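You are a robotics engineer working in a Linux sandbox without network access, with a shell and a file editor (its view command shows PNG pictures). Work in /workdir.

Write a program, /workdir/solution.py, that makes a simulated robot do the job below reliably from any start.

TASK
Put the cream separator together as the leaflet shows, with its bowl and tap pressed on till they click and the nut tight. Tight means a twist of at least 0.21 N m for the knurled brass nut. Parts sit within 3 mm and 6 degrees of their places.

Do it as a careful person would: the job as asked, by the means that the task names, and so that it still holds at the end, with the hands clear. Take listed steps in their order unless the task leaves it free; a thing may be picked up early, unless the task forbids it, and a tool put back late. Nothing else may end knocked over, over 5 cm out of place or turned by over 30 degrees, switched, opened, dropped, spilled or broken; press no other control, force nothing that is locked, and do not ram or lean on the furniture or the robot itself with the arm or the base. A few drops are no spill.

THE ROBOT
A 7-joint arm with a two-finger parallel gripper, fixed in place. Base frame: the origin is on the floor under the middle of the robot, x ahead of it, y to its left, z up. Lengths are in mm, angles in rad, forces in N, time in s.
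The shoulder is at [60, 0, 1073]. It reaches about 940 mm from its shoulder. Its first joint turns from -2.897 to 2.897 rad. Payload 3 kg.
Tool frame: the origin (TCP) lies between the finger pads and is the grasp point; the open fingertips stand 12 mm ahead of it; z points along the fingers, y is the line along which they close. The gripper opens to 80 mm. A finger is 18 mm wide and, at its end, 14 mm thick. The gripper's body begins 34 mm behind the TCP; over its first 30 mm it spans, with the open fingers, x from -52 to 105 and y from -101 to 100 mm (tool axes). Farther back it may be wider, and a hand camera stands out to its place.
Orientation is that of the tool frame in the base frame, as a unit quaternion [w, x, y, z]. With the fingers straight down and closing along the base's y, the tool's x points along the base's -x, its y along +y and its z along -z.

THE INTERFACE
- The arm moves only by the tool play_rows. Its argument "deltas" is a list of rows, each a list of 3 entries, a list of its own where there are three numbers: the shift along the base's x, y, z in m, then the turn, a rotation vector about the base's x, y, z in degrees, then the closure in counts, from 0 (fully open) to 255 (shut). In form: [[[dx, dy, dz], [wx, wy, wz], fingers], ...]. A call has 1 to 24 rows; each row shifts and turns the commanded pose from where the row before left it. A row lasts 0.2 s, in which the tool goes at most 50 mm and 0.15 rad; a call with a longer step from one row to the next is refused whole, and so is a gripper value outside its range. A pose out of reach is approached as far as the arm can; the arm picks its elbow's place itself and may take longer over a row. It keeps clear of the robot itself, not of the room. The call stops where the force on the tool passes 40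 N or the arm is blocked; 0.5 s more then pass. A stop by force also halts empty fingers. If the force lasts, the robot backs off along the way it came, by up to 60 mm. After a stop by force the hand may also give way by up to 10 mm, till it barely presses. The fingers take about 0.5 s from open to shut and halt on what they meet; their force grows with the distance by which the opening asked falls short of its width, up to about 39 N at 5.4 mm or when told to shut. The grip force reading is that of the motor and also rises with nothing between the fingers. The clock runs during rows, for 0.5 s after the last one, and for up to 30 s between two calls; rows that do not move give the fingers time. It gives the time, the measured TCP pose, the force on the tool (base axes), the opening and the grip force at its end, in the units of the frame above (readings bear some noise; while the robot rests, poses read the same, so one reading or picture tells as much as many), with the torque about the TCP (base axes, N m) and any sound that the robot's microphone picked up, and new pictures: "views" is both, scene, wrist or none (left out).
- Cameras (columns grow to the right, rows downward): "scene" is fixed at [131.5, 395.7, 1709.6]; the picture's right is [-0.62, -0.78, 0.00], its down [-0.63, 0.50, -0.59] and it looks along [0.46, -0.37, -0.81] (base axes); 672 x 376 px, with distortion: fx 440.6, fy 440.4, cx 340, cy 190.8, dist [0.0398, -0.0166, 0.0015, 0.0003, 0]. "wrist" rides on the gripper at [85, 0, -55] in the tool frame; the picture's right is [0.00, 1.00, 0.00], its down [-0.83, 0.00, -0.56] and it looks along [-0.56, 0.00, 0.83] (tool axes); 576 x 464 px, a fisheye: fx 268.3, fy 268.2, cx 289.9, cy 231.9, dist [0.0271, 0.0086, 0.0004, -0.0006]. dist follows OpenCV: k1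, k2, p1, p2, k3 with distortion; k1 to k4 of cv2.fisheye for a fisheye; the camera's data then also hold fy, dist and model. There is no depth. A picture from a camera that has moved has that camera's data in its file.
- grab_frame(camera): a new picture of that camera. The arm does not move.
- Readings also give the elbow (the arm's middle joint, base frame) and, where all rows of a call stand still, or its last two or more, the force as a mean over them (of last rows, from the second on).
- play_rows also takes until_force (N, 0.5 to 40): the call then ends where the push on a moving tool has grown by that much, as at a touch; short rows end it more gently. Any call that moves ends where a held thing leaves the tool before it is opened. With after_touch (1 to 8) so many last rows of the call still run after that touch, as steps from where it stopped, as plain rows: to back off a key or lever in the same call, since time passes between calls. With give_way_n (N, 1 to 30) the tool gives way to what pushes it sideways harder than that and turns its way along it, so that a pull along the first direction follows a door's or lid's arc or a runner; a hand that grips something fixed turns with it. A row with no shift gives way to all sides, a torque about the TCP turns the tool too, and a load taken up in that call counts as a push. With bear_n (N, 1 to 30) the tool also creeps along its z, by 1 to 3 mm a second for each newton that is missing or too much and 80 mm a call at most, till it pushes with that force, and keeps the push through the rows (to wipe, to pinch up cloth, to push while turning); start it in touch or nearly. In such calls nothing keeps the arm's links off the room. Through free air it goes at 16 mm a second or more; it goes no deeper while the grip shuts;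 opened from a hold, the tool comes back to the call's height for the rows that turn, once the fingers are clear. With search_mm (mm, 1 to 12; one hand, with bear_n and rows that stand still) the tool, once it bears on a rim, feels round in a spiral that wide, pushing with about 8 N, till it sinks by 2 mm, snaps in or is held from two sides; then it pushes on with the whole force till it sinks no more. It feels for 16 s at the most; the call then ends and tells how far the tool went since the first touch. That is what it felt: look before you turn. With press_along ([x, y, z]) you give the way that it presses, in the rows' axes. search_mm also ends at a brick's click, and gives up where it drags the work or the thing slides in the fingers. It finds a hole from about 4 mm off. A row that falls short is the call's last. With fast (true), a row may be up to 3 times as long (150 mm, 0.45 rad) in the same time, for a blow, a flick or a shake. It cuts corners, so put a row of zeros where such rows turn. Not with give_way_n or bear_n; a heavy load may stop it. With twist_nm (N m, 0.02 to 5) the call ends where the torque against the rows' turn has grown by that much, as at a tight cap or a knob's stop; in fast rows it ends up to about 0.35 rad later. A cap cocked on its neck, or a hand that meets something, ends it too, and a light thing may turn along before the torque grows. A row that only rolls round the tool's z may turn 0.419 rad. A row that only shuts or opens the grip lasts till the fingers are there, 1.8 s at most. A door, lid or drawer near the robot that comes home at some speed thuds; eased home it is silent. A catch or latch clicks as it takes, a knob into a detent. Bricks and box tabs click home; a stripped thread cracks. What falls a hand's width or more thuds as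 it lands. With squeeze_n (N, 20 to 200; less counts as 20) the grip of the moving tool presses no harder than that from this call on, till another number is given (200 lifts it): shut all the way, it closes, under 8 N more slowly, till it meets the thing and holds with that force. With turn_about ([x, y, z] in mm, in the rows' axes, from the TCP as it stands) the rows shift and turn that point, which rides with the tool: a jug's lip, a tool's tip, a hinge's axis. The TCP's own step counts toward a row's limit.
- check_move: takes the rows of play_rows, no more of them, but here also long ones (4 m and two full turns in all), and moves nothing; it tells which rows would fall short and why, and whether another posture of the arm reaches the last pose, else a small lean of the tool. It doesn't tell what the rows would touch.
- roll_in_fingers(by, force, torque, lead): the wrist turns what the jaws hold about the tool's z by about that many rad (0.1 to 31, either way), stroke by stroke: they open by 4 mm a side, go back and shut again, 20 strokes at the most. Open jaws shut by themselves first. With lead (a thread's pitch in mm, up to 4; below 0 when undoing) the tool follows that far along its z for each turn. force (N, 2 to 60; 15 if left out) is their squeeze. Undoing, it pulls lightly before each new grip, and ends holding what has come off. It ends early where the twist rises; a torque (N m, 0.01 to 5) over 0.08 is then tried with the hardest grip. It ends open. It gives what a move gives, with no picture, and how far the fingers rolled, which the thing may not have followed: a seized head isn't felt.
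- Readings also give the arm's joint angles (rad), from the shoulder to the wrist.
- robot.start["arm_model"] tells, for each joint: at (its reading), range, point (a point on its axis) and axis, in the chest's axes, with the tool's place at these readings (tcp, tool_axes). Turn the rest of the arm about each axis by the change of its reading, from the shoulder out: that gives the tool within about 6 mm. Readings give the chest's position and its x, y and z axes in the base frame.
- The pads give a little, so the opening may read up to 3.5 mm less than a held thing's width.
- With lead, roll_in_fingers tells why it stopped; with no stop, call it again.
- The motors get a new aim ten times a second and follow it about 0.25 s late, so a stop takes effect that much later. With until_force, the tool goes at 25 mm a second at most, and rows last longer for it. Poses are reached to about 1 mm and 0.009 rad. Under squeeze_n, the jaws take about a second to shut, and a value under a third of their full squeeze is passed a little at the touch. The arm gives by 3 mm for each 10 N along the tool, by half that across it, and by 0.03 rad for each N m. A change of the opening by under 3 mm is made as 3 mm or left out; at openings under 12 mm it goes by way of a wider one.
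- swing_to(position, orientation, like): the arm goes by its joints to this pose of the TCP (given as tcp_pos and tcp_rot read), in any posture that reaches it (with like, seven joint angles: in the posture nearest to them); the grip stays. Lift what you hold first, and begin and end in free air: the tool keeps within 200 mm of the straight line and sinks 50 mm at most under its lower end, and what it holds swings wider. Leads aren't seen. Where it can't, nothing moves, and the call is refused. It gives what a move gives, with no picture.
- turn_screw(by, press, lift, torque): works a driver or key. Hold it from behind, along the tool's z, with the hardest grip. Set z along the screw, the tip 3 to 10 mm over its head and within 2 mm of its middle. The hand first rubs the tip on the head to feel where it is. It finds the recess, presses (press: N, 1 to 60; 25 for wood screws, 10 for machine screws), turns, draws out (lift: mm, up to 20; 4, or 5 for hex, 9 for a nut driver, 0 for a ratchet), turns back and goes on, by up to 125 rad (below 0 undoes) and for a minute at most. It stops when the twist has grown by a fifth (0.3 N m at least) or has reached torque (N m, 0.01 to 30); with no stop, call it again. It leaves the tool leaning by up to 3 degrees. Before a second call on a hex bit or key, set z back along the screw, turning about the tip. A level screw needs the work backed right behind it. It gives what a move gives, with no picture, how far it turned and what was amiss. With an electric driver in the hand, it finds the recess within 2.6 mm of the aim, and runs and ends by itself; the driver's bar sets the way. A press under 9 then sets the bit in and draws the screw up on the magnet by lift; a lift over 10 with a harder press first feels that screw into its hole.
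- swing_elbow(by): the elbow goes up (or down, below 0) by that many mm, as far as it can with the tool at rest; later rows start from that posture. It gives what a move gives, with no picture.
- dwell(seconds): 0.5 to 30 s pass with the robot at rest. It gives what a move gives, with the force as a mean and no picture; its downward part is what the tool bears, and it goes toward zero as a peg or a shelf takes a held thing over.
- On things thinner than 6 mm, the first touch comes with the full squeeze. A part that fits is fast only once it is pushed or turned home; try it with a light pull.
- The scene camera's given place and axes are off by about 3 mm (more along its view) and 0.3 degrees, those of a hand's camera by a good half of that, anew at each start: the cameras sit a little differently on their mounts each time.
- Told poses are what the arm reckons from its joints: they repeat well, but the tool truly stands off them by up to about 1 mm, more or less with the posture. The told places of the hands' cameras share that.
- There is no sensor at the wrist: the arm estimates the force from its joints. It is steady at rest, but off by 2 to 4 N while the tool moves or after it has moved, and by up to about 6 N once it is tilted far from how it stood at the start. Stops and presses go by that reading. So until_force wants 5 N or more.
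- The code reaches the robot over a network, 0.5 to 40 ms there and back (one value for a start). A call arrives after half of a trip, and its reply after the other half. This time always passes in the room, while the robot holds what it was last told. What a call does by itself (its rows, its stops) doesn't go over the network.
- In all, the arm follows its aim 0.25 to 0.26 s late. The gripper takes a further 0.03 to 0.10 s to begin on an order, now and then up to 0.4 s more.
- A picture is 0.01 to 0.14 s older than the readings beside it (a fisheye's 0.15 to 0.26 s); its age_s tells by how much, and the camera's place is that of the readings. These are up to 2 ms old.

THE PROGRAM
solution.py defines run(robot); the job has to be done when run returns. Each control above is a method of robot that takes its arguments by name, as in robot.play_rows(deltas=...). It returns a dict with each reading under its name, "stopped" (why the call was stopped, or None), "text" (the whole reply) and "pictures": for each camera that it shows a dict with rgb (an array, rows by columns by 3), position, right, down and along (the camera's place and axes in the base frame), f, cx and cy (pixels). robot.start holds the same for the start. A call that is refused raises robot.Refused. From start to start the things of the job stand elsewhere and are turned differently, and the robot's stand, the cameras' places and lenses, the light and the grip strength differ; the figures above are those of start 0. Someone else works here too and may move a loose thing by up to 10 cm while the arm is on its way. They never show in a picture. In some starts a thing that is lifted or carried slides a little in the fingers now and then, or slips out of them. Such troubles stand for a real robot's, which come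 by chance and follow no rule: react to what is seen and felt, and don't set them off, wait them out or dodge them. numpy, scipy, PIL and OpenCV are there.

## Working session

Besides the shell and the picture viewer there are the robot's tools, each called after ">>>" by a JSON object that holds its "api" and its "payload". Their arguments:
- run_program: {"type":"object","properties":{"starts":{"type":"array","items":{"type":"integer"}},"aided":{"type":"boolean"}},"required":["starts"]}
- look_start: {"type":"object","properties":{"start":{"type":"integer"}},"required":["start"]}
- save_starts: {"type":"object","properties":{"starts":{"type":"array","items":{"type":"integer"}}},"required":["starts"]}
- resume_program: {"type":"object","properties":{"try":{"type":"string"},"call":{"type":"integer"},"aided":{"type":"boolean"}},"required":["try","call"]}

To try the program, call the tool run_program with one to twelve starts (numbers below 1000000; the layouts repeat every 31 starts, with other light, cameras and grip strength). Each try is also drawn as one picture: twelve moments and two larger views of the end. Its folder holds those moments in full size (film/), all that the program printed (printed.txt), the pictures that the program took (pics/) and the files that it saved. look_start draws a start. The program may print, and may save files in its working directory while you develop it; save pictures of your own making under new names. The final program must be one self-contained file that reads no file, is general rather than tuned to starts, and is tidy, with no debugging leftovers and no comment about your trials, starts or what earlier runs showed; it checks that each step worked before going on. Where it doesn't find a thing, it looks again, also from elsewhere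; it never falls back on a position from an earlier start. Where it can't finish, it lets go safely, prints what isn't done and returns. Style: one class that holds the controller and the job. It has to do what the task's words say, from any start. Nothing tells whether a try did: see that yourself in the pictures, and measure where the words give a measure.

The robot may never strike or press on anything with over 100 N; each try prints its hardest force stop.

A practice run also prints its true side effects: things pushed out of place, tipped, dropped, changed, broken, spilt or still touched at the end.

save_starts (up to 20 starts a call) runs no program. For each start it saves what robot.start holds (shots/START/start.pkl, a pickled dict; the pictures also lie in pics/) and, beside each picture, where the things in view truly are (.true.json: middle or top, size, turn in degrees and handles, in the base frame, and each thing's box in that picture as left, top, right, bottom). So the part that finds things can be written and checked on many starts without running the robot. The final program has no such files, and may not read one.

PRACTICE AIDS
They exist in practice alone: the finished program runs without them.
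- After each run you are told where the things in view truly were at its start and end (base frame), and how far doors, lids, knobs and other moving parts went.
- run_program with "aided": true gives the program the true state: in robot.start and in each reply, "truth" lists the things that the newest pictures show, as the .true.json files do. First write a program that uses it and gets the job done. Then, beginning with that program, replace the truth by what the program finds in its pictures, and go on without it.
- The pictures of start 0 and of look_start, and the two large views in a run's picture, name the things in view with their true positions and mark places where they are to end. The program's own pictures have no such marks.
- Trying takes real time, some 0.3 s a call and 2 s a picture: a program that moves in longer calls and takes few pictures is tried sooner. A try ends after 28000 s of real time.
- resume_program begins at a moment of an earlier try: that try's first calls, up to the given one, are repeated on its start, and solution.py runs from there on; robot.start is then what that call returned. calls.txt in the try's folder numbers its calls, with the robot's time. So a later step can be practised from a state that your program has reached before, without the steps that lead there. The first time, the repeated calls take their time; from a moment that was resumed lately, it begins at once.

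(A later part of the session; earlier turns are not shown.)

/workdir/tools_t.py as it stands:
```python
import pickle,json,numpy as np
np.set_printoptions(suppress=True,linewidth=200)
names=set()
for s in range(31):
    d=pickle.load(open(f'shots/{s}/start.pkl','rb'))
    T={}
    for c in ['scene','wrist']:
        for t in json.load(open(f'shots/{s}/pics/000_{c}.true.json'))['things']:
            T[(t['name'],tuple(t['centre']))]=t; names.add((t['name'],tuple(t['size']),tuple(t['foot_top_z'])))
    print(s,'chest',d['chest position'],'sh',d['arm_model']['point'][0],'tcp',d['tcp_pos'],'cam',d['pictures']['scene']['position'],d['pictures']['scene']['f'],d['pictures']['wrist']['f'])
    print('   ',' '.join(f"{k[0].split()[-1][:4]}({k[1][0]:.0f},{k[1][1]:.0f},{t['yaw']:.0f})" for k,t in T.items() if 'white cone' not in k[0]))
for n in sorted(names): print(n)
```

```bash
cd /workdir; sed -i "s/T\[(t\['name'\],tuple(t\['centre'\]))\]=t;/if 'size' not in t: print('   ODD',t); continue\n            T[(t['name'],tuple(t['centre']))]=t;/" tools_t.py; python3 tools_t.py | tail -n +37
```

```text
   ODD {'name': 'cream separator crank', 'centre': [592.0, 200.0, 777.0], 'handles': [[612.0, 200.0, 763.0]], 'moves': 'turns', 'axis': [-1.0, 0.0, 0.0], 'pivot': [542.0, 200.0, 818.0], 'now': 0.1, 'shut_open': [0.0, 360.0], 'box': [307, 120, 327, 140]}
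   ODD {'name': 'cream separator crank', 'centre': [592.0, 200.0, 777.0], 'handles': [[612.0, 200.0, 763.0]], 'moves': 'turns', 'axis': [-1.0, 0.0, 0.0], 'pivot': [542.0, 200.0, 818.0], 'now': 0.1, 'shut_open': [0.0, 360.0], 'box': [355, 212, 383, 245]}
18 chest [-0.2, 0.1, 1073.0] sh [60.0, 0.0, 0.0] tcp [425.5, 57.3, 1124.1] cam [  -5.9  691.3 1740.7] 362.0 268.3
    disc(426,450,-80) hood(642,248,2) spou(407,38,91) spou(309,-192,-179) cham(334,229,94) floa(574,73,-95) tank(533,-191,-171) base(598,354,-87) nut(414,328,128) tap(544,646,-62)
   ODD {'name': 'cream separator crank', 'centre': [592.0, 300.0, 777.0], 'handles': [[612.0, 300.0, 763.0]], 'moves': 'turns', 'axis': [-1.0, 0.0, 0.0], 'pivot': [542.0, 300.0, 818.0], 'now': 0.0, 'shut_open': [0.0, 360.0], 'box': [378, 168, 410, 189]}
   ODD {'name': 'cream separator crank', 'centre': [592.0, 300.0, 777.0], 'handles': [[612.0, 300.0, 763.0]], 'moves': 'turns', 'axis': [-1.0, 0.0, 0.0], 'pivot': [542.0, 300.0, 818.0], 'now': 0.0, 'shut_open': [0.0, 360.0], 'box': [302, 275, 315, 284]}
19 chest [-0.1, 0.1, 1072.9] sh [60.0, 0.0, 0.0] tcp [354.7, 264.5, 1096.6] cam [  96.2 -750.  1751. ] 504.6 268.3
    disc(373,509,-86) hood(592,561,3) spou(342,145,89) spou(323,-42,177) cham(321,361,67) floa(481,95,93) tank(509,-70,-93) base(622,228,-121) nut(439,781,-20) tap(558,747,-98)
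20 chest [-0.0, 0.1, 1072.9] sh [60.0, 0.0, 0.0] tcp [214.3, 456.6, 1095.9] cam [ 819.7 -776.6 1714.3] 504.6 268.3
    disc(410,477,-47) hood(534,584,102) spou(612,226,-68) spou(760,32,-130) cham(441,325,150) floa(706,537,147) tank(914,179,23) base(505,768,143) nut(601,648,68) tap(454,668,-78) hold(314,513,-47)
21 chest [-0.0, -0.0, 1073.1] sh [60.0, 0.0, 0.0] tcp [4.5, 491.3, 1075.9] cam [ 651.5 -746.8 2346.9] 504.6 268.3
    disc(337,516,-36) hood(418,599,-63) spou(581,219,136) spou(765,20,45) cham(405,290,-131) floa(712,302,148) tank(858,194,-48) base(529,641,-133) nut(505,549,118) tap(421,827,-46) hold(236,532,-36)
   ODD {'name': 'cream separator crank', 'centre': [489.0, 560.0, 777.0], 'handles': [[503.0, 574.0, 763.0]], 'moves': 'turns', 'axis': [-0.71, -0.71, 0.0], 'pivot': [454.0, 525.0, 818.0], 'now': 0.0, 'shut_open': [0.0, 360.0], 'box': [367, 156, 394, 179]}
   ODD {'name': 'cream separator crank', 'centre': [489.0, 560.0, 777.0], 'handles': [[503.0, 574.0, 763.0]], 'moves': 'turns', 'axis': [-0.71, -0.71, 0.0], 'pivot': [454.0, 525.0, 818.0], 'now': 0.0, 'shut_open': [0.0, 360.0], 'box': [334, 249, 362, 276]}
22 chest [-0.1, 0.0, 1073.0] sh [60.0, 0.0, 0.0] tcp [283.7, 475.4, 1065.5] cam [ 496.3 -366.2 1619.6] 437.6 268.3
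    disc(240,591,-37) hood(317,711,130) spou(409,301,129) spou(532,109,-133) cham(247,395,145) floa(594,490,-180) tank(724,211,-59) base(467,617,-115) nut(62,494,58) tap(186,822,-64)
23 chest [0.1, -0.0, 1073.1] sh [60.0, 0.0, 0.0] tcp [123.2, 395.3, 1119.2] cam [  96.8  610.  1754.2] 355.5 268.3
    disc(436,490,-50) hood(623,564,32) spou(636,162,172) spou(810,-47,109) cham(465,340,-42) floa(759,452,136) tank(937,184,-131) base(482,674,-121) nut(538,608,-4) tap(387,743,-47) hold(342,531,-50)
24 chest [0.0, -0.1, 1073.1] sh [60.0, 0.0, 0.0] tcp [363.8, 320.8, 1074.8] cam [ 260.9 -621.4 1662.7] 346.5 268.3
    disc(454,324,-88) hood(609,340,-158) spou(383,15,176) spou(343,-276,-156) cham(359,192,-99) floa(676,127,161) tank(591,-134,176) base(790,471,-88) nut(691,365,95) tap(605,520,-78) hold(406,415,-88)
   ODD {'name': 'cream separator crank', 'centre': [631.0, 419.0, 777.0], 'handles': [[645.0, 433.0, 763.0]], 'moves': 'turns', 'axis': [-0.71, -0.71, 0.0], 'pivot': [595.0, 383.0, 818.0], 'now': 0.0, 'shut_open': [0.0, 360.0], 'box': [385, 158, 415, 181]}
   ODD {'name': 'cream separator crank', 'centre': [631.0, 419.0, 777.0], 'handles': [[645.0, 433.0, 763.0]], 'moves': 'turns', 'axis': [-0.71, -0.71, 0.0], 'pivot': [595.0, 383.0, 818.0], 'now': 0.0, 'shut_open': [0.0, 360.0], 'box': [412, 226, 426, 240]}
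25 chest [0.0, 0.0, 1072.9] sh [60.0, 0.0, 0.0] tcp [496.8, 220.5, 1086.0] cam [ 718.  -561.9 1528.7] 431.6 268.3
    disc(296,423,-44) hood(394,718,-133) spou(531,143,-123) spou(649,-46,41) cham(409,307,-159) floa(713,255,-40) tank(824,69,35) base(503,578,-3) nut(357,523,29) tap(266,586,-37)
26 chest [0.1, 0.0, 1073.0] sh [60.0, 0.0, 0.0] tcp [394.7, -39.4, 1108.0] cam [-207.2 -703.4 1785.2] 504.6 268.3
    disc(560,337,-79) hood(723,41,148) spou(426,-90,-177) spou(439,-314,-178) cham(429,176,-111) floa(607,-41,134) tank(649,-237,1) base(681,426,72) nut(696,265,54) tap(709,549,-114)
27 chest [0.2, -0.0, 1072.9] sh [60.0, 0.0, 0.0] tcp [404.1, 97.7, 1135.3] cam [ -24.   484.3 1752.3] 341.3 268.3
    disc(332,402,-45) hood(440,646,27) spou(616,171,126) spou(690,-22,-137) cham(419,257,99) floa(725,345,-163) tank(858,102,-49) base(544,486,-163) nut(429,541,4) tap(309,646,-43)
28 chest [-0.1, 0.1, 1073.1] sh [60.0, 0.0, 0.0] tcp [436.5, 211.6, 1039.5] cam [ 140.9 -450.4 1631.1] 399.5 268.3
    disc(536,358,-90) hood(771,340,-111) spou(459,31,-175) spou(458,-229,174) cham(460,222,73) floa(777,112,169) tank(665,-178,-108) base(657,369,-179) nut(542,641,-18) tap(708,483,-90) hold(490,450,-90)
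29 chest [-0.1, 0.0, 1073.1] sh [60.0, 0.0, 0.0] tcp [-19.3, 433.3, 1043.7] cam [ 746.5 -795.6 1622.4] 504.6 268.3
    disc(197,561,-45) hood(457,608,105) spou(396,304,-59) spou(523,128,-135) cham(272,437,177) floa(554,453,-73) tank(758,170,-124) base(322,655,71) nut(91,443,-133) tap(210,715,-30) hold(99,594,-45)
   ODD {'name': 'cream separator crank', 'centre': [631.0, 419.0, 777.0], 'handles': [[645.0, 433.0, 763.0]], 'moves': 'turns', 'axis': [-0.71, -0.71, 0.0], 'pivot': [595.0, 383.0, 818.0], 'now': 0.0, 'shut_open': [0.0, 360.0], 'box': [317, 120, 335, 139]}
   ODD {'name': 'cream separator crank', 'centre': [631.0, 419.0, 777.0], 'handles': [[645.0, 433.0, 763.0]], 'moves': 'turns', 'axis': [-0.71, -0.71, 0.0], 'pivot': [595.0, 383.0, 818.0], 'now': 0.0, 'shut_open': [0.0, 360.0], 'box': [411, 238, 423, 249]}
30 chest [-0.1, 0.2, 1073.0] sh [60.0, 0.0, 0.0] tcp [465.9, 215.0, 1091.2] cam [-182.7  272.8 1685. ] 376.9 268.3
    disc(313,409,-52) hood(462,575,-9) spou(551,134,128) spou(698,-64,-136) cham(417,232,22) floa(647,256,-126) tank(843,86,-137) base(490,717,-178) nut(303,667,10) tap(381,777,-58)
('black milk tap', (22.0, 21.0, 108.0), (740.0, 848.0))
('blue skim milk spout', (120.0, 177.0, 26.0), (740.0, 766.0))
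('disc holder', (260.0, 164.0, 57.0), (740.0, 797.0))
('knurled brass nut', (28.0, 28.0, 12.0), (740.0, 752.0))
('orange float', (48.0, 47.0, 22.0), (740.0, 762.0))
('red top disc', (58.0, 55.0, 30.0), (769.0, 799.0))
('separator bowl base', (74.0, 74.0, 74.0), (740.0, 814.0))
('separator bowl hood', (70.0, 70.0, 58.0), (740.0, 798.0))
('separator milk tank', (196.0, 191.0, 91.0), (740.0, 831.0))
('white cone disc', (58.0, 55.0, 21.0), (769.0, 790.0))
('white float chamber', (120.0, 117.0, 46.0), (740.0, 786.0))
('yellow cream spout', (120.0, 190.0, 26.0), (740.0, 766.0))
```

```bash
cd /workdir; cat > lib0.py <<'E'
import numpy as np, cv2, json, pickle
from scipy.spatial.transform import Rotation as Rot
def rays(p,uv):
    uv=np.asarray(uv,float).reshape(-1,1,2)
    K=np.array([[p['f'],0,p['cx']],[0,p['fy'],p['cy']],[0,0,1]])
    D=np.array(p['dist'],float)
    if p['model']=='fisheye':
        x=(uv[:,0,0]-p['cx'])/p['f'];y=(uv[:,0,1]-p['cy'])/p['fy']
        rd=np.hypot(x,y)+1e-12;th=rd.copy()
        for _ in range(10):
            t2=th*th; th=rd/(1+t2*(D[0]+t2*(D[1]+t2*(D[2]+t2*D[3]))))
        c=np.stack([np.sin(th)*x/rd,np.sin(th)*y/rd,np.cos(th)],1)
    else:
        n=cv2.undistortPoints(uv,K,D)[:,0]; c=np.c_[n,np.ones(len(n))]; c/=np.linalg.norm(c,axis=1)[:,None]
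    return c@np.array([p['right'],p['down'],p['along']])
def onz(p,uv,z):
    r=rays(p,uv);o=np.array(p['position']);return o+r*((z-o[2])/r[:,2])[:,None]
def proj(p,X):
    X=np.asarray(X,float);c=(X-np.array(p['position']))@np.array([p['right'],p['down'],p['along']]).T
    D=p['dist']
    if p['model']=='fisheye':
        r=np.hypot(c[...,0],c[...,1])+1e-12;th=np.arctan2(r,c[...,2]);t2=th*th
        s=th*(1+t2*(D[0]+t2*(D[1]+t2*(D[2]+t2*D[3]))))/r
        x,y=c[...,0]*s,c[...,1]*s
    else:
        a,b=c[...,0]/c[...,2],c[...,1]/c[...,2];r2=a*a+b*b;k=1+r2*(D[0]+r2*(D[1]+r2*D[4]))
        x=a*k+2*D[2]*a*b+D[3]*(r2+2*a*a);y=b*k+D[2]*(r2+2*b*b)+2*D[3]*a*b
    return np.stack([p['cx']+p['f']*x,p['cy']+p['fy']*y],-1)
def load(path):
    p=json.load(open(path[:-4]+'.json'));p['rgb']=cv2.imread(path)[:,:,::-1].copy();return p
def start(s): return pickle.load(open(f'/workdir/shots/{s}/start.pkl','rb'))
def truth(s):
    T={}
    for c in ['scene','wrist']:
        for t in json.load(open(f'/workdir/shots/{s}/pics/000_{c}.true.json'))['things']:
            T[(t['name'],tuple(t['centre']))]=t
    return list(T.values())
E
python3 -c "
from lib0 import *
np.set_printoptions(suppress=True,precision=1)
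p=start(0)['pictures']['scene']
b=onz(p,[[238,183],[342,104]],742);print(b,np.linalg.norm(b[0]-b[1]))
for z in range(940,1060,20):
  t=onz(p,[[179,67],[300,10]],z);print(z,t[0],t[1],np.linalg.norm(t[0]-t[1]))
print(onz(p,[[347,147]],860),onz(p,[[313,168],[345,195],[381,169]],746))
im=p['rgb'][0:200,160:400,::-1];cv2.imwrite('tmp/a.png',cv2.resize(im,None,fx=5,fy=5,interpolation=cv2.INTER_CUBIC))
"
```

```text
[[ 882.4  155.4  742. ]
 [ 950.  -266.2  742. ]] 427.00021959558234
940 [1170.1  124.1  940. ] [1189.4 -291.7  940. ] 416.1967946842873
960 [1143.1  131.1  960. ] [1161.9 -273.8  960. ] 405.38086966650434
980 [1116.1  138.2  980. ] [1134.4 -255.9  980. ] 394.56494464872134
1000 [1089.1  145.3 1000. ] [1106.9 -238.1 1000. ] 383.74901963093845
1020 [1062.1  152.3 1020. ] [1079.4 -220.2 1020. ] 372.93309461315556
1040 [1035.1  159.4 1040. ] [1052.  -202.4 1040. ] 362.1171695953727
[[716.8 -94.9 860. ]] [[ 793.7  -35.8  746. ]
 [ 664.5  -47.3  746. ]
 [ 671.4 -183.2  746. ]]
```

View /workdir/tmp/a.png

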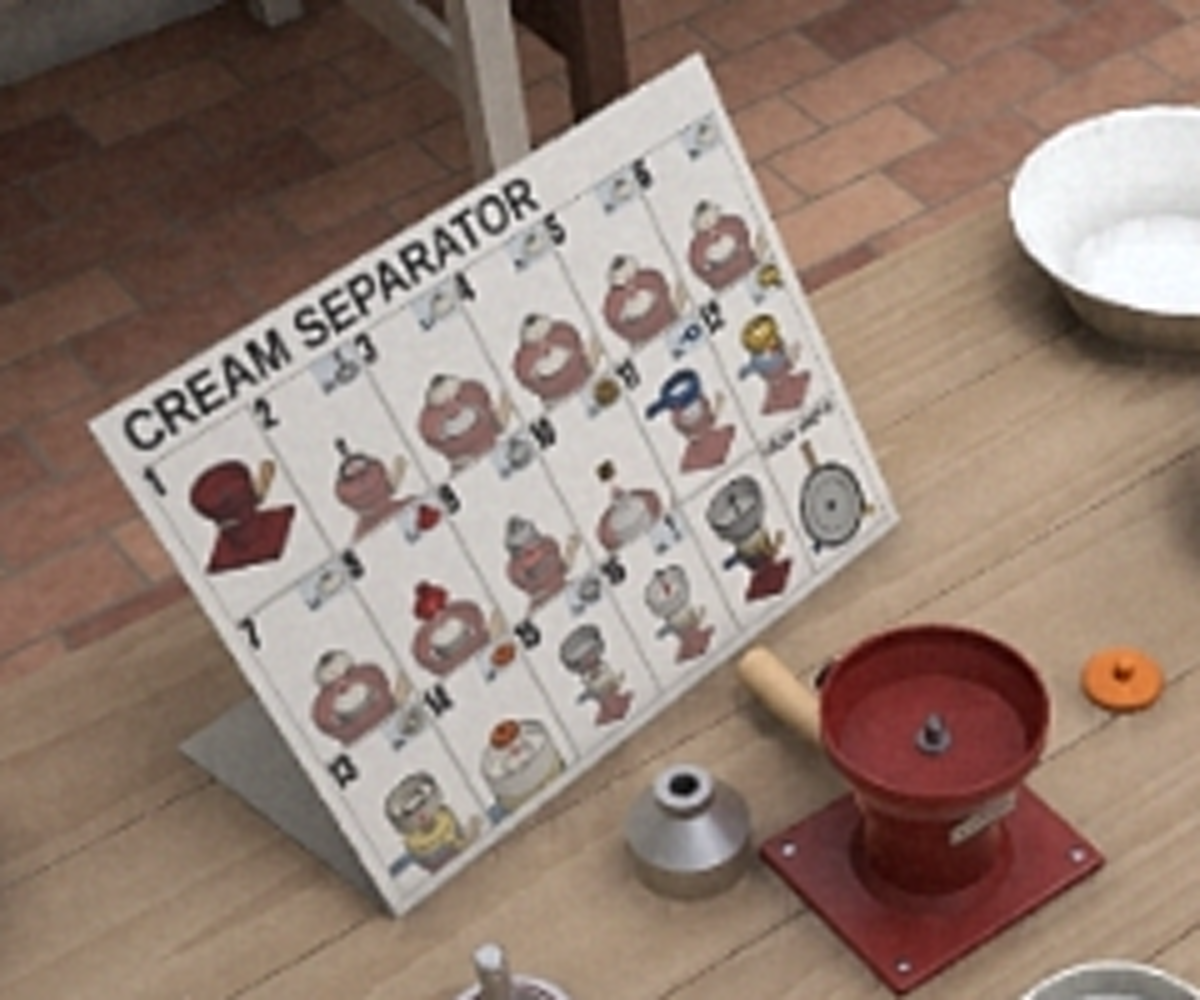

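```bash
cd /workdir; python3 -c "
from lib0 import *
ims=[]
for s in [18,19]:
  im=start(s)['pictures']['scene']['rgb'][:,:,::-1];ims.append(cv2.resize(im,None,fx=2,fy=2,interpolation=cv2.INTER_CUBIC))
cv2.imwrite('tmp/a.png',np.vstack(ims))
"
```

```text
(no output)
```

View /workdir/tmp/a.png

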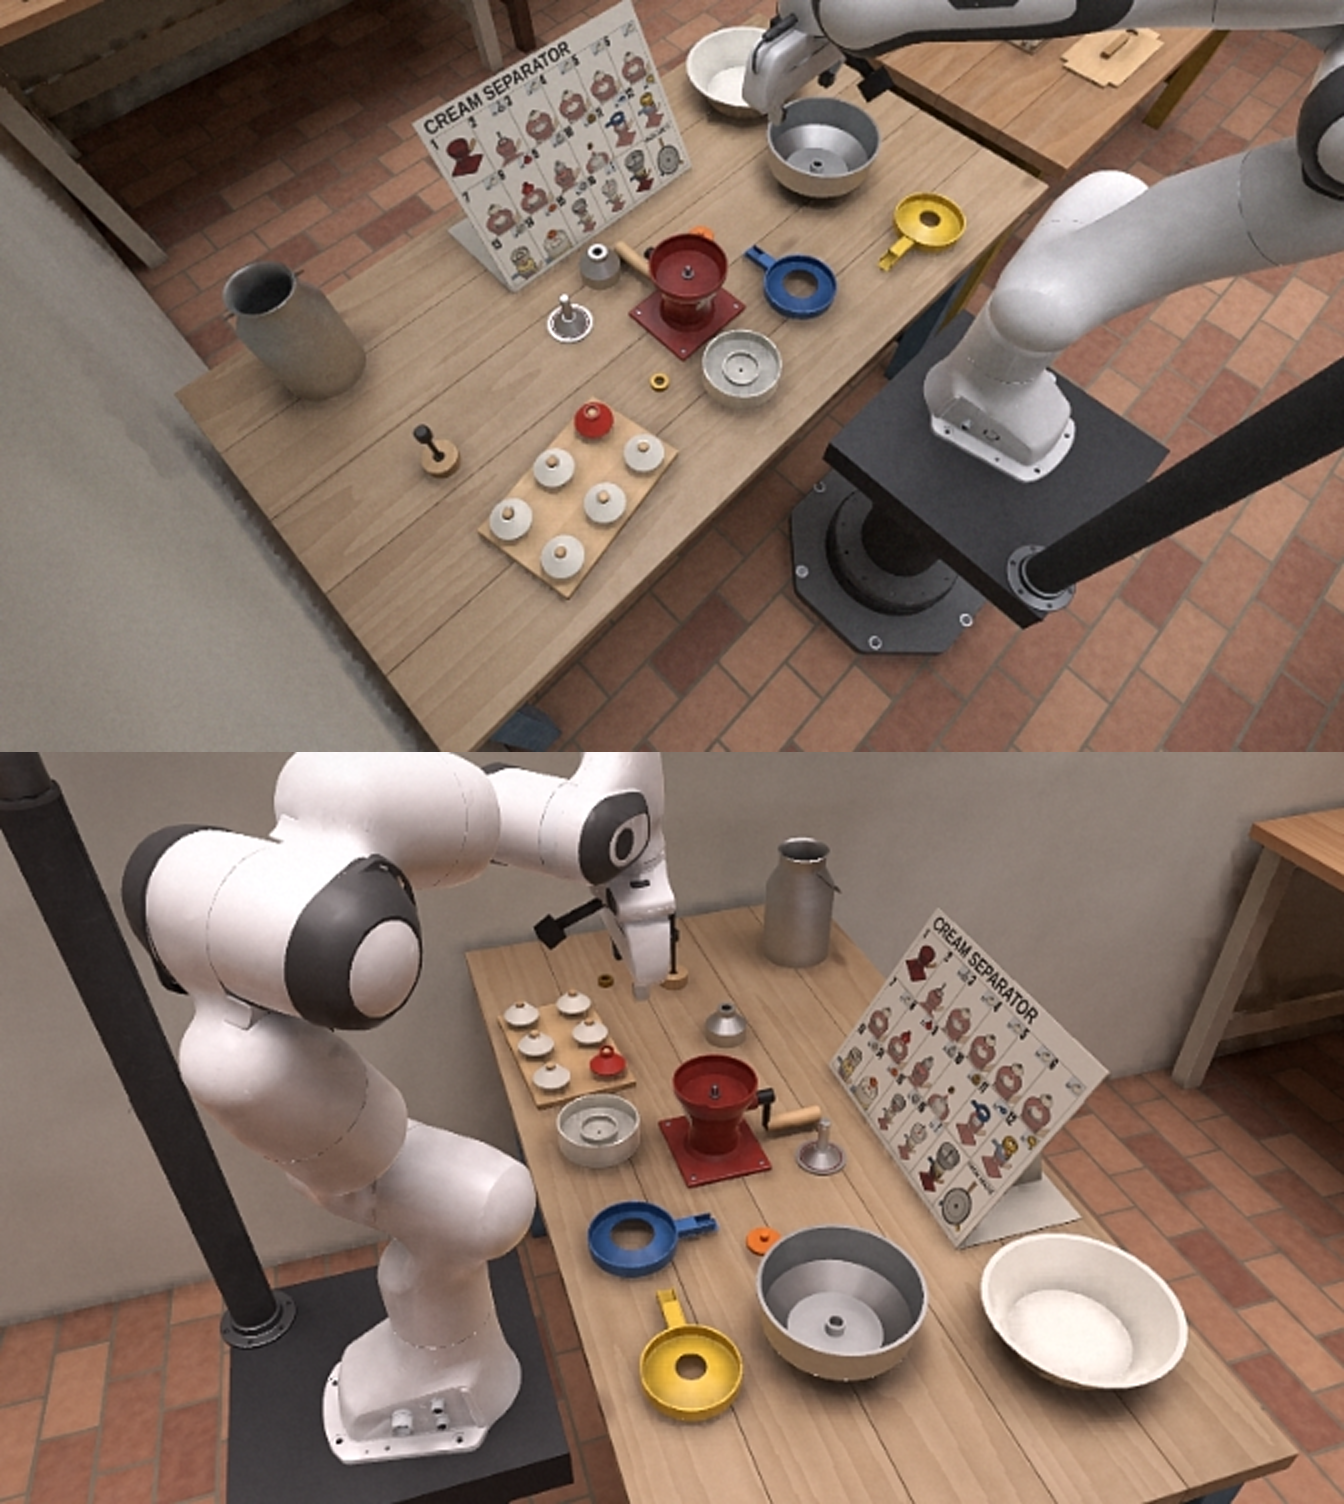

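```bash
cd /workdir; python3 -c "
from lib0 import *
np.set_printoptions(suppress=True,precision=1)
p=start(19)['pictures']['scene']
b=onz(p,[[414.5,158],[478.5,247.5]],742);print(b,np.linalg.norm(b[0]-b[1]))
for z in range(900,1060,20):
  t=onz(p,[[468.5,78],[554.5,159.5]],z);print(z,t[0],t[1],np.linalg.norm(t[0]-t[1]))
print(onz(p,[[357.5,162]],860))
for t in truth(19): print(t['name'],t['centre'])
"
cat > explore_base.py <<'E'
import numpy as np, pickle
from scipy.spatial.transform import Rotation as Rot
def quat2R(q): return Rot.from_quat([q[1],q[2],q[3],q[0]])
def down(yaw=0.0,pitch=0.0):
    return Rot.from_euler('z',yaw,degrees=True)*Rot.from_euler('y',-pitch,degrees=True)*Rot.from_matrix(np.diag([-1.,1,-1]))
class Arm:
    def __init__(s,robot):
        s.r=robot; s.last=robot.start; s.g=0
        s.p=np.array(s.last['tcp_pos'],float); s.R=quat2R(s.last['tcp_rot'])
    def note(s,res,tag=''):
        s.last=res
        print(tag,'|',res['text'].replace('\n','; ')[:700]); return res
    def sync(s):
        s.p=np.array(s.last['tcp_pos'],float); s.R=quat2R(s.last['tcp_rot'])
    def go(s,p,R=None,step=45,views='none',g=None,tag='go',**kw):
        p=np.array(p,float); R=s.R if R is None else R
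        if g is not None: s.g=g
        d=p-s.p; w=(R*s.R.inv()).as_rotvec()
        n=int(max(1,np.ceil(np.linalg.norm(d)/step),np.ceil(np.linalg.norm(w)/0.14)))
        rows=[[list(d/n/1000),list(np.degrees(w)/n),s.g]]*n
        while rows:
            part,rows=rows[:24],rows[24:]
            a=dict(kw)
            if not rows and views!='none': a['views']=views
            res=s.r.play_rows(deltas=part,**a)
            s.note(res,f'{tag} {p.round(1)}')
            if res['stopped']: s.sync(); return res
        s.p=p; s.R=R
        return res
    def cam(s,c,R,**kw):
        return s.go(np.array(c)-R.apply([85,0,-55]),R,**kw)
    def shot(s,name,cam='wrist'):
        res=s.r.grab_frame(camera=cam)
        pickle.dump(res,open(name+'.pkl','wb')); return res
E
cat explore_base.py > solution.py; cat >> solution.py <<'E'
def run(robot):
    a=Arm(robot)
    print(robot.start.keys())
    bl=np.array([735.,490,742]);
E
```

```text
[[725.5 430.3 742. ]
 [728.1  16.5 742. ]] 413.83748643396467
900 [985.2 602.8 900. ] [988.  123.8 900. ] 478.97885648245693
920 [964.3 571.  920. ] [967.1 103.3 920. ] 467.7220090915646
940 [943.4 539.2 940. ] [946.1  82.7 940. ] 456.4651617006726
960 [922.5 507.4 960. ] [925.2  62.2 960. ] 445.2083143097804
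980 [901.6 475.6 980. ] [904.2  41.7 980. ] 433.9514669188885
1000 [ 880.7  443.8 1000. ] [ 883.2   21.1 1000. ] 422.6946195279964
1020 [ 859.8  412.  1020. ] [ 862.3    0.6 1020. ] 411.4377721371044
1040 [ 838.9  380.2 1040. ] [ 841.3  -20.  1040. ] 400.18092474621227
[[488.7 324.2 860. ]]
white cone disc [268.0, 686.0, 779.0]
white cone disc [275.0, 594.0, 779.0]
white cone disc [281.0, 502.0, 779.0]
white cone disc [360.0, 692.0, 779.0]
white cone disc [366.0, 600.0, 779.0]
red top disc [373.0, 509.0, 784.0]
separator bowl hood [592.0, 561.0, 769.0]
blue skim milk spout [342.0, 145.0, 753.0]
yellow cream spout [323.0, -42.0, 753.0]
white float chamber [321.0, 361.0, 763.0]
orange float [481.0, 95.0, 751.0]
separator milk tank [509.0, -70.0, 785.0]
separator bowl base [622.0, 228.0, 777.0]
knurled brass nut [439.0, 781.0, 746.0]
black milk tap [558.0, 747.0, 794.0]
cream separator crank [592.0, 300.0, 777.0]
```

```bash
cd /workdir; cat explore_base.py > solution.py; cat >> solution.py <<'E'
def run(robot):
    a=Arm(robot)
    print(robot.start.keys())
    a.go([450,250,1150],down(0))
    a.cam([560,225,1040],down(0,15)); a.shot('leaf_all')
    for row,(c,pitch) in enumerate([([700,1030],22),([665,960],20),([635,905],10)]):
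        ys=[360,225,90] if row%2==0 else [90,225,360]
        for y in ys:
            a.cam([c[0],y,c[1]],down(0,pitch)); a.shot(f'leaf_{row}_{y}')
    a.cam([600,90,1050],down(0))
    for name,(x,y),zs in [('sep',(500,300),[1100,980]),('cham',(321,361),[1000,900]),('blue',(342,145),[1000,900]),('yellow',(323,-42),[900]),('tank',(509,-70),[1050,940]),('float',(481,95),[900]),('red',(373,509),[1000,890]),('hood',(592,561),[900]),('tap',(558,747),[940]),('nut',(439,781),[860])]:
        a.go([a.p[0],a.p[1],1020]); 
        R=down(np.degrees(np.arctan2(y,x)) if name in('tap','nut') else 0)
        a.cam([x,y,1075],R)
        for z in zs:
            a.cam([x,y,z],R); a.shot(f'{name}_top{z}')
        a.go([x,y,zs[-1]-55],R); a.shot(f'{name}_side')
    a.go([a.p[0],a.p[1],1050])
E
```

```text
(no output)
```

>>> {"api": "run_program", "payload": {"starts": [19], "aided": true}}

```text
start 19: the program ran to its end; ended at 78 s after 93 calls; force stops 0; side effects: none; picture: runs/004_start19/film.png
truly, at the start (base frame, mm): white cone disc middle [268.0, 686.0, 779.0], turned -86.0 degrees; white cone disc middle [275.0, 594.0, 779.0], turned -86.0 degrees; white cone disc middle [281.0, 502.0, 779.0], turned -86.0 degrees; white cone disc middle [360.0, 692.0, 779.0], turned -86.0 degrees; white cone disc middle [366.0, 600.0, 779.0], turned -86.0 degrees; red top disc middle [373.0, 509.0, 784.0], turned -86.0 degrees; separator bowl hood middle [592.0, 561.0, 769.0], turned 3.0 degrees; blue skim milk spout middle [342.0, 145.0, 753.0], turned 89.0 degrees; yellow cream spout middle [323.0, -42.0, 753.0], turned 177.0 degrees; white float chamber middle [321.0, 361.0, 763.0], turned 67.0 degrees; orange float middle [481.0, 95.0, 751.0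], turned 93.0 degrees; separator milk tank middle [509.0, -70.0, 785.0], turned -93.0 degrees; separator bowl base middle [622.0, 228.0, 777.0], turned -121.0 degrees; knurled brass nut middle [439.0, 781.0, 746.0], turned -20.0 degrees; black milk tap middle [558.0, 747.0, 794.0], turned -98.0 degrees; cream separator crank middle [592.0, 300.0, 777.0], turned to 0.0 degrees (shut 0.0, open 360.0)
truly, at the end (base frame, mm): white cone disc middle [268.0, 686.0, 779.0], turned -86.0 degrees; white cone disc middle [275.0, 594.0, 779.0], turned -86.0 degrees; white cone disc middle [281.0, 502.0, 779.0], turned -86.0 degrees; white cone disc middle [360.0, 692.0, 779.0], turned -86.0 degrees; white cone disc middle [366.0, 600.0, 779.0], turned -86.0 degrees; red top disc middle [373.0, 509.0, 784.0], turned -86.0 degrees; separator bowl hood middle [592.0, 561.0, 769.0], turned 3.0 degrees; blue skim milk spout middle [342.0, 145.0, 753.0], turned 89.0 degrees; yellow cream spout middle [323.0, -42.0, 753.0], turned 177.0 degrees; white float chamber middle [287.0, 277.0, 763.0], turned 67.0 degrees; orange float middle [481.0, 95.0, 751.0], turned 93.0 degrees; separator milk tank middle [509.0, -70.0, 785.0], turned -93.0 degrees; separator bowl base middle [622.0, 228.0, 777.0], turned -121.0 degrees; knurled brass nut middle [439.0, 781.0, 746.0], turned -20.0 degrees; black milk tap middle [558.0, 747.0, 794.0], turned -98.0 degrees; disc holder middle [320.0, 597.0, 768.0], turned -86.0 degrees
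truly, parts that move: cream separator crank turns from 0 (shut) to 360 (open) degrees: 0 at the start, 0 to 0 on the way, 0 at the end
, -3.84]; chest position: [-0.1, 0.1, 1072.9]; chest axes: [[1.0, 0.0, 0.0], [0.0, 1.0, 0.0], [0.0, 0.0, 1.0]]
go [ 558.  747. 1020.] | time_s: 72.8; tcp_pos: [493.3, 555.7, 1020.3]; tcp_rot: [0.0, -0.133, 0.991, -0.001]; contact_force: [0.1, -0.5, 0.3]; ft_torque: [0.04, 0.02, 0.04]; gripper_width: 80.1; grip_force: 0.0; joint angles: [-1.391, -1.127, 1.693, 1.372, 1.112, 1.548, 0.143]; elbow: [89.1, 299.9, 1200.0]; joints allow a turn about the tool's z of: [1.92, -4.014]; chest position: [-0.1, 0.1, 1072.9]; chest axes: [[1.0, 0.0, 0.0], [0.0, 1.0, 0.0], [0.0, 0.0, 1.0]]
go [ 480.6  855.1 1020. ] | time_s: 74.0; tcp_pos: [415.8, 663.3, 1019.6]; tcp_rot: [0.002, -0.196, 0.981, -0.001]; contact_force: [0.8, -2.3, 0.6]; ft_torque: [0.19, 0.01, 0.08]; gripper_width: 80.1; grip_force: 0.1; joint angles: [-1.435, -1.173, 1.777, 1.051, 1.121, 1.595, 0.297]; elbow: [100.0, 306.0, 1180.0]; joints allow a turn about the tool's z of: [1.745, -4.014]; chest position: [-0.1, -0.0, 1072.9]; chest axes: [[1.0, 0.0001, 0.0], [-0.0001, 1.0, 0.0001], [0.0, -0.0001, 1.0]]
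go [480.6 855.1 805. ] | time_s: 75.5; tcp_pos: [416.0, 663.8, 805.1]; tcp_rot: [0.001, -0.196, 0.981, 0.001]; contact_force: [-2.1, -1.9, 1.5]; ft_torque: [0.18, -0.33, -0.11]; gripper_width: 80.1; grip_force: 0.0; joint angles: [-1.415, -1.429, 1.927, 1.159, 1.292, 1.306, 0.236]; elbow: [87.0, 324.9, 1089.0]; joints allow a turn about the tool's z of: [1.745, -4.189]; chest position: [-0.1, 0.2, 1072.9]; chest axes: [[1.0, 0.0, 0.0], [0.0, 1.0, -0.0001], [0.0, 0.0001, 1.0]]
go [439. 781. 805.] | time_s: 76.4; tcp_pos: [374.0, 589.7, 805.2]; tcp_rot: [0.002, -0.197, 0.98, 0.005]; contact_force: [0.6, -1.2, 0.5]; ft_torque: [0.2, 0.07, -0.04]; gripper_width: 80.1; grip_force: 0.1; joint angles: [-1.138, -1.316, 1.918, 1.639, 1.333, 1.211, 0.054]; elbow: [-1.0, 317.2, 1124.7]; joints allow a turn about the tool's z of: [1.92, -4.014]; chest position: [-0.1, 0.1, 1072.9]; chest axes: [[1.0, 0.0, 0.0], [0.0, 1.0, 0.0], [0.0, 0.0, 1.0]]
go [ 439.  781. 1050.] | time_s: 78.1; tcp_pos: [374.1, 589.1, 1050.3]; tcp_rot: [0.002, -0.196, 0.981, 0.001]; contact_force: [-1.1, -2.0, -0.8]; ft_torque: [0.19, -0.2, -0.19]; gripper_width: 80.1; grip_force: 0.0; joint angles: [-1.089, -1.066, 1.611, 1.529, 1.065, 1.552, 0.143]; elbow: [3.9, 284.9, 1223.1]; joints allow a turn about the tool's z of: [1.92, -4.014]; chest position: [-0.1, 0.2, 1072.9]; chest axes: [[1.0, 0.0, 0.0], [0.0, 1.0, -0.0001], [0.0, 0.0001, 1.0]]
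```

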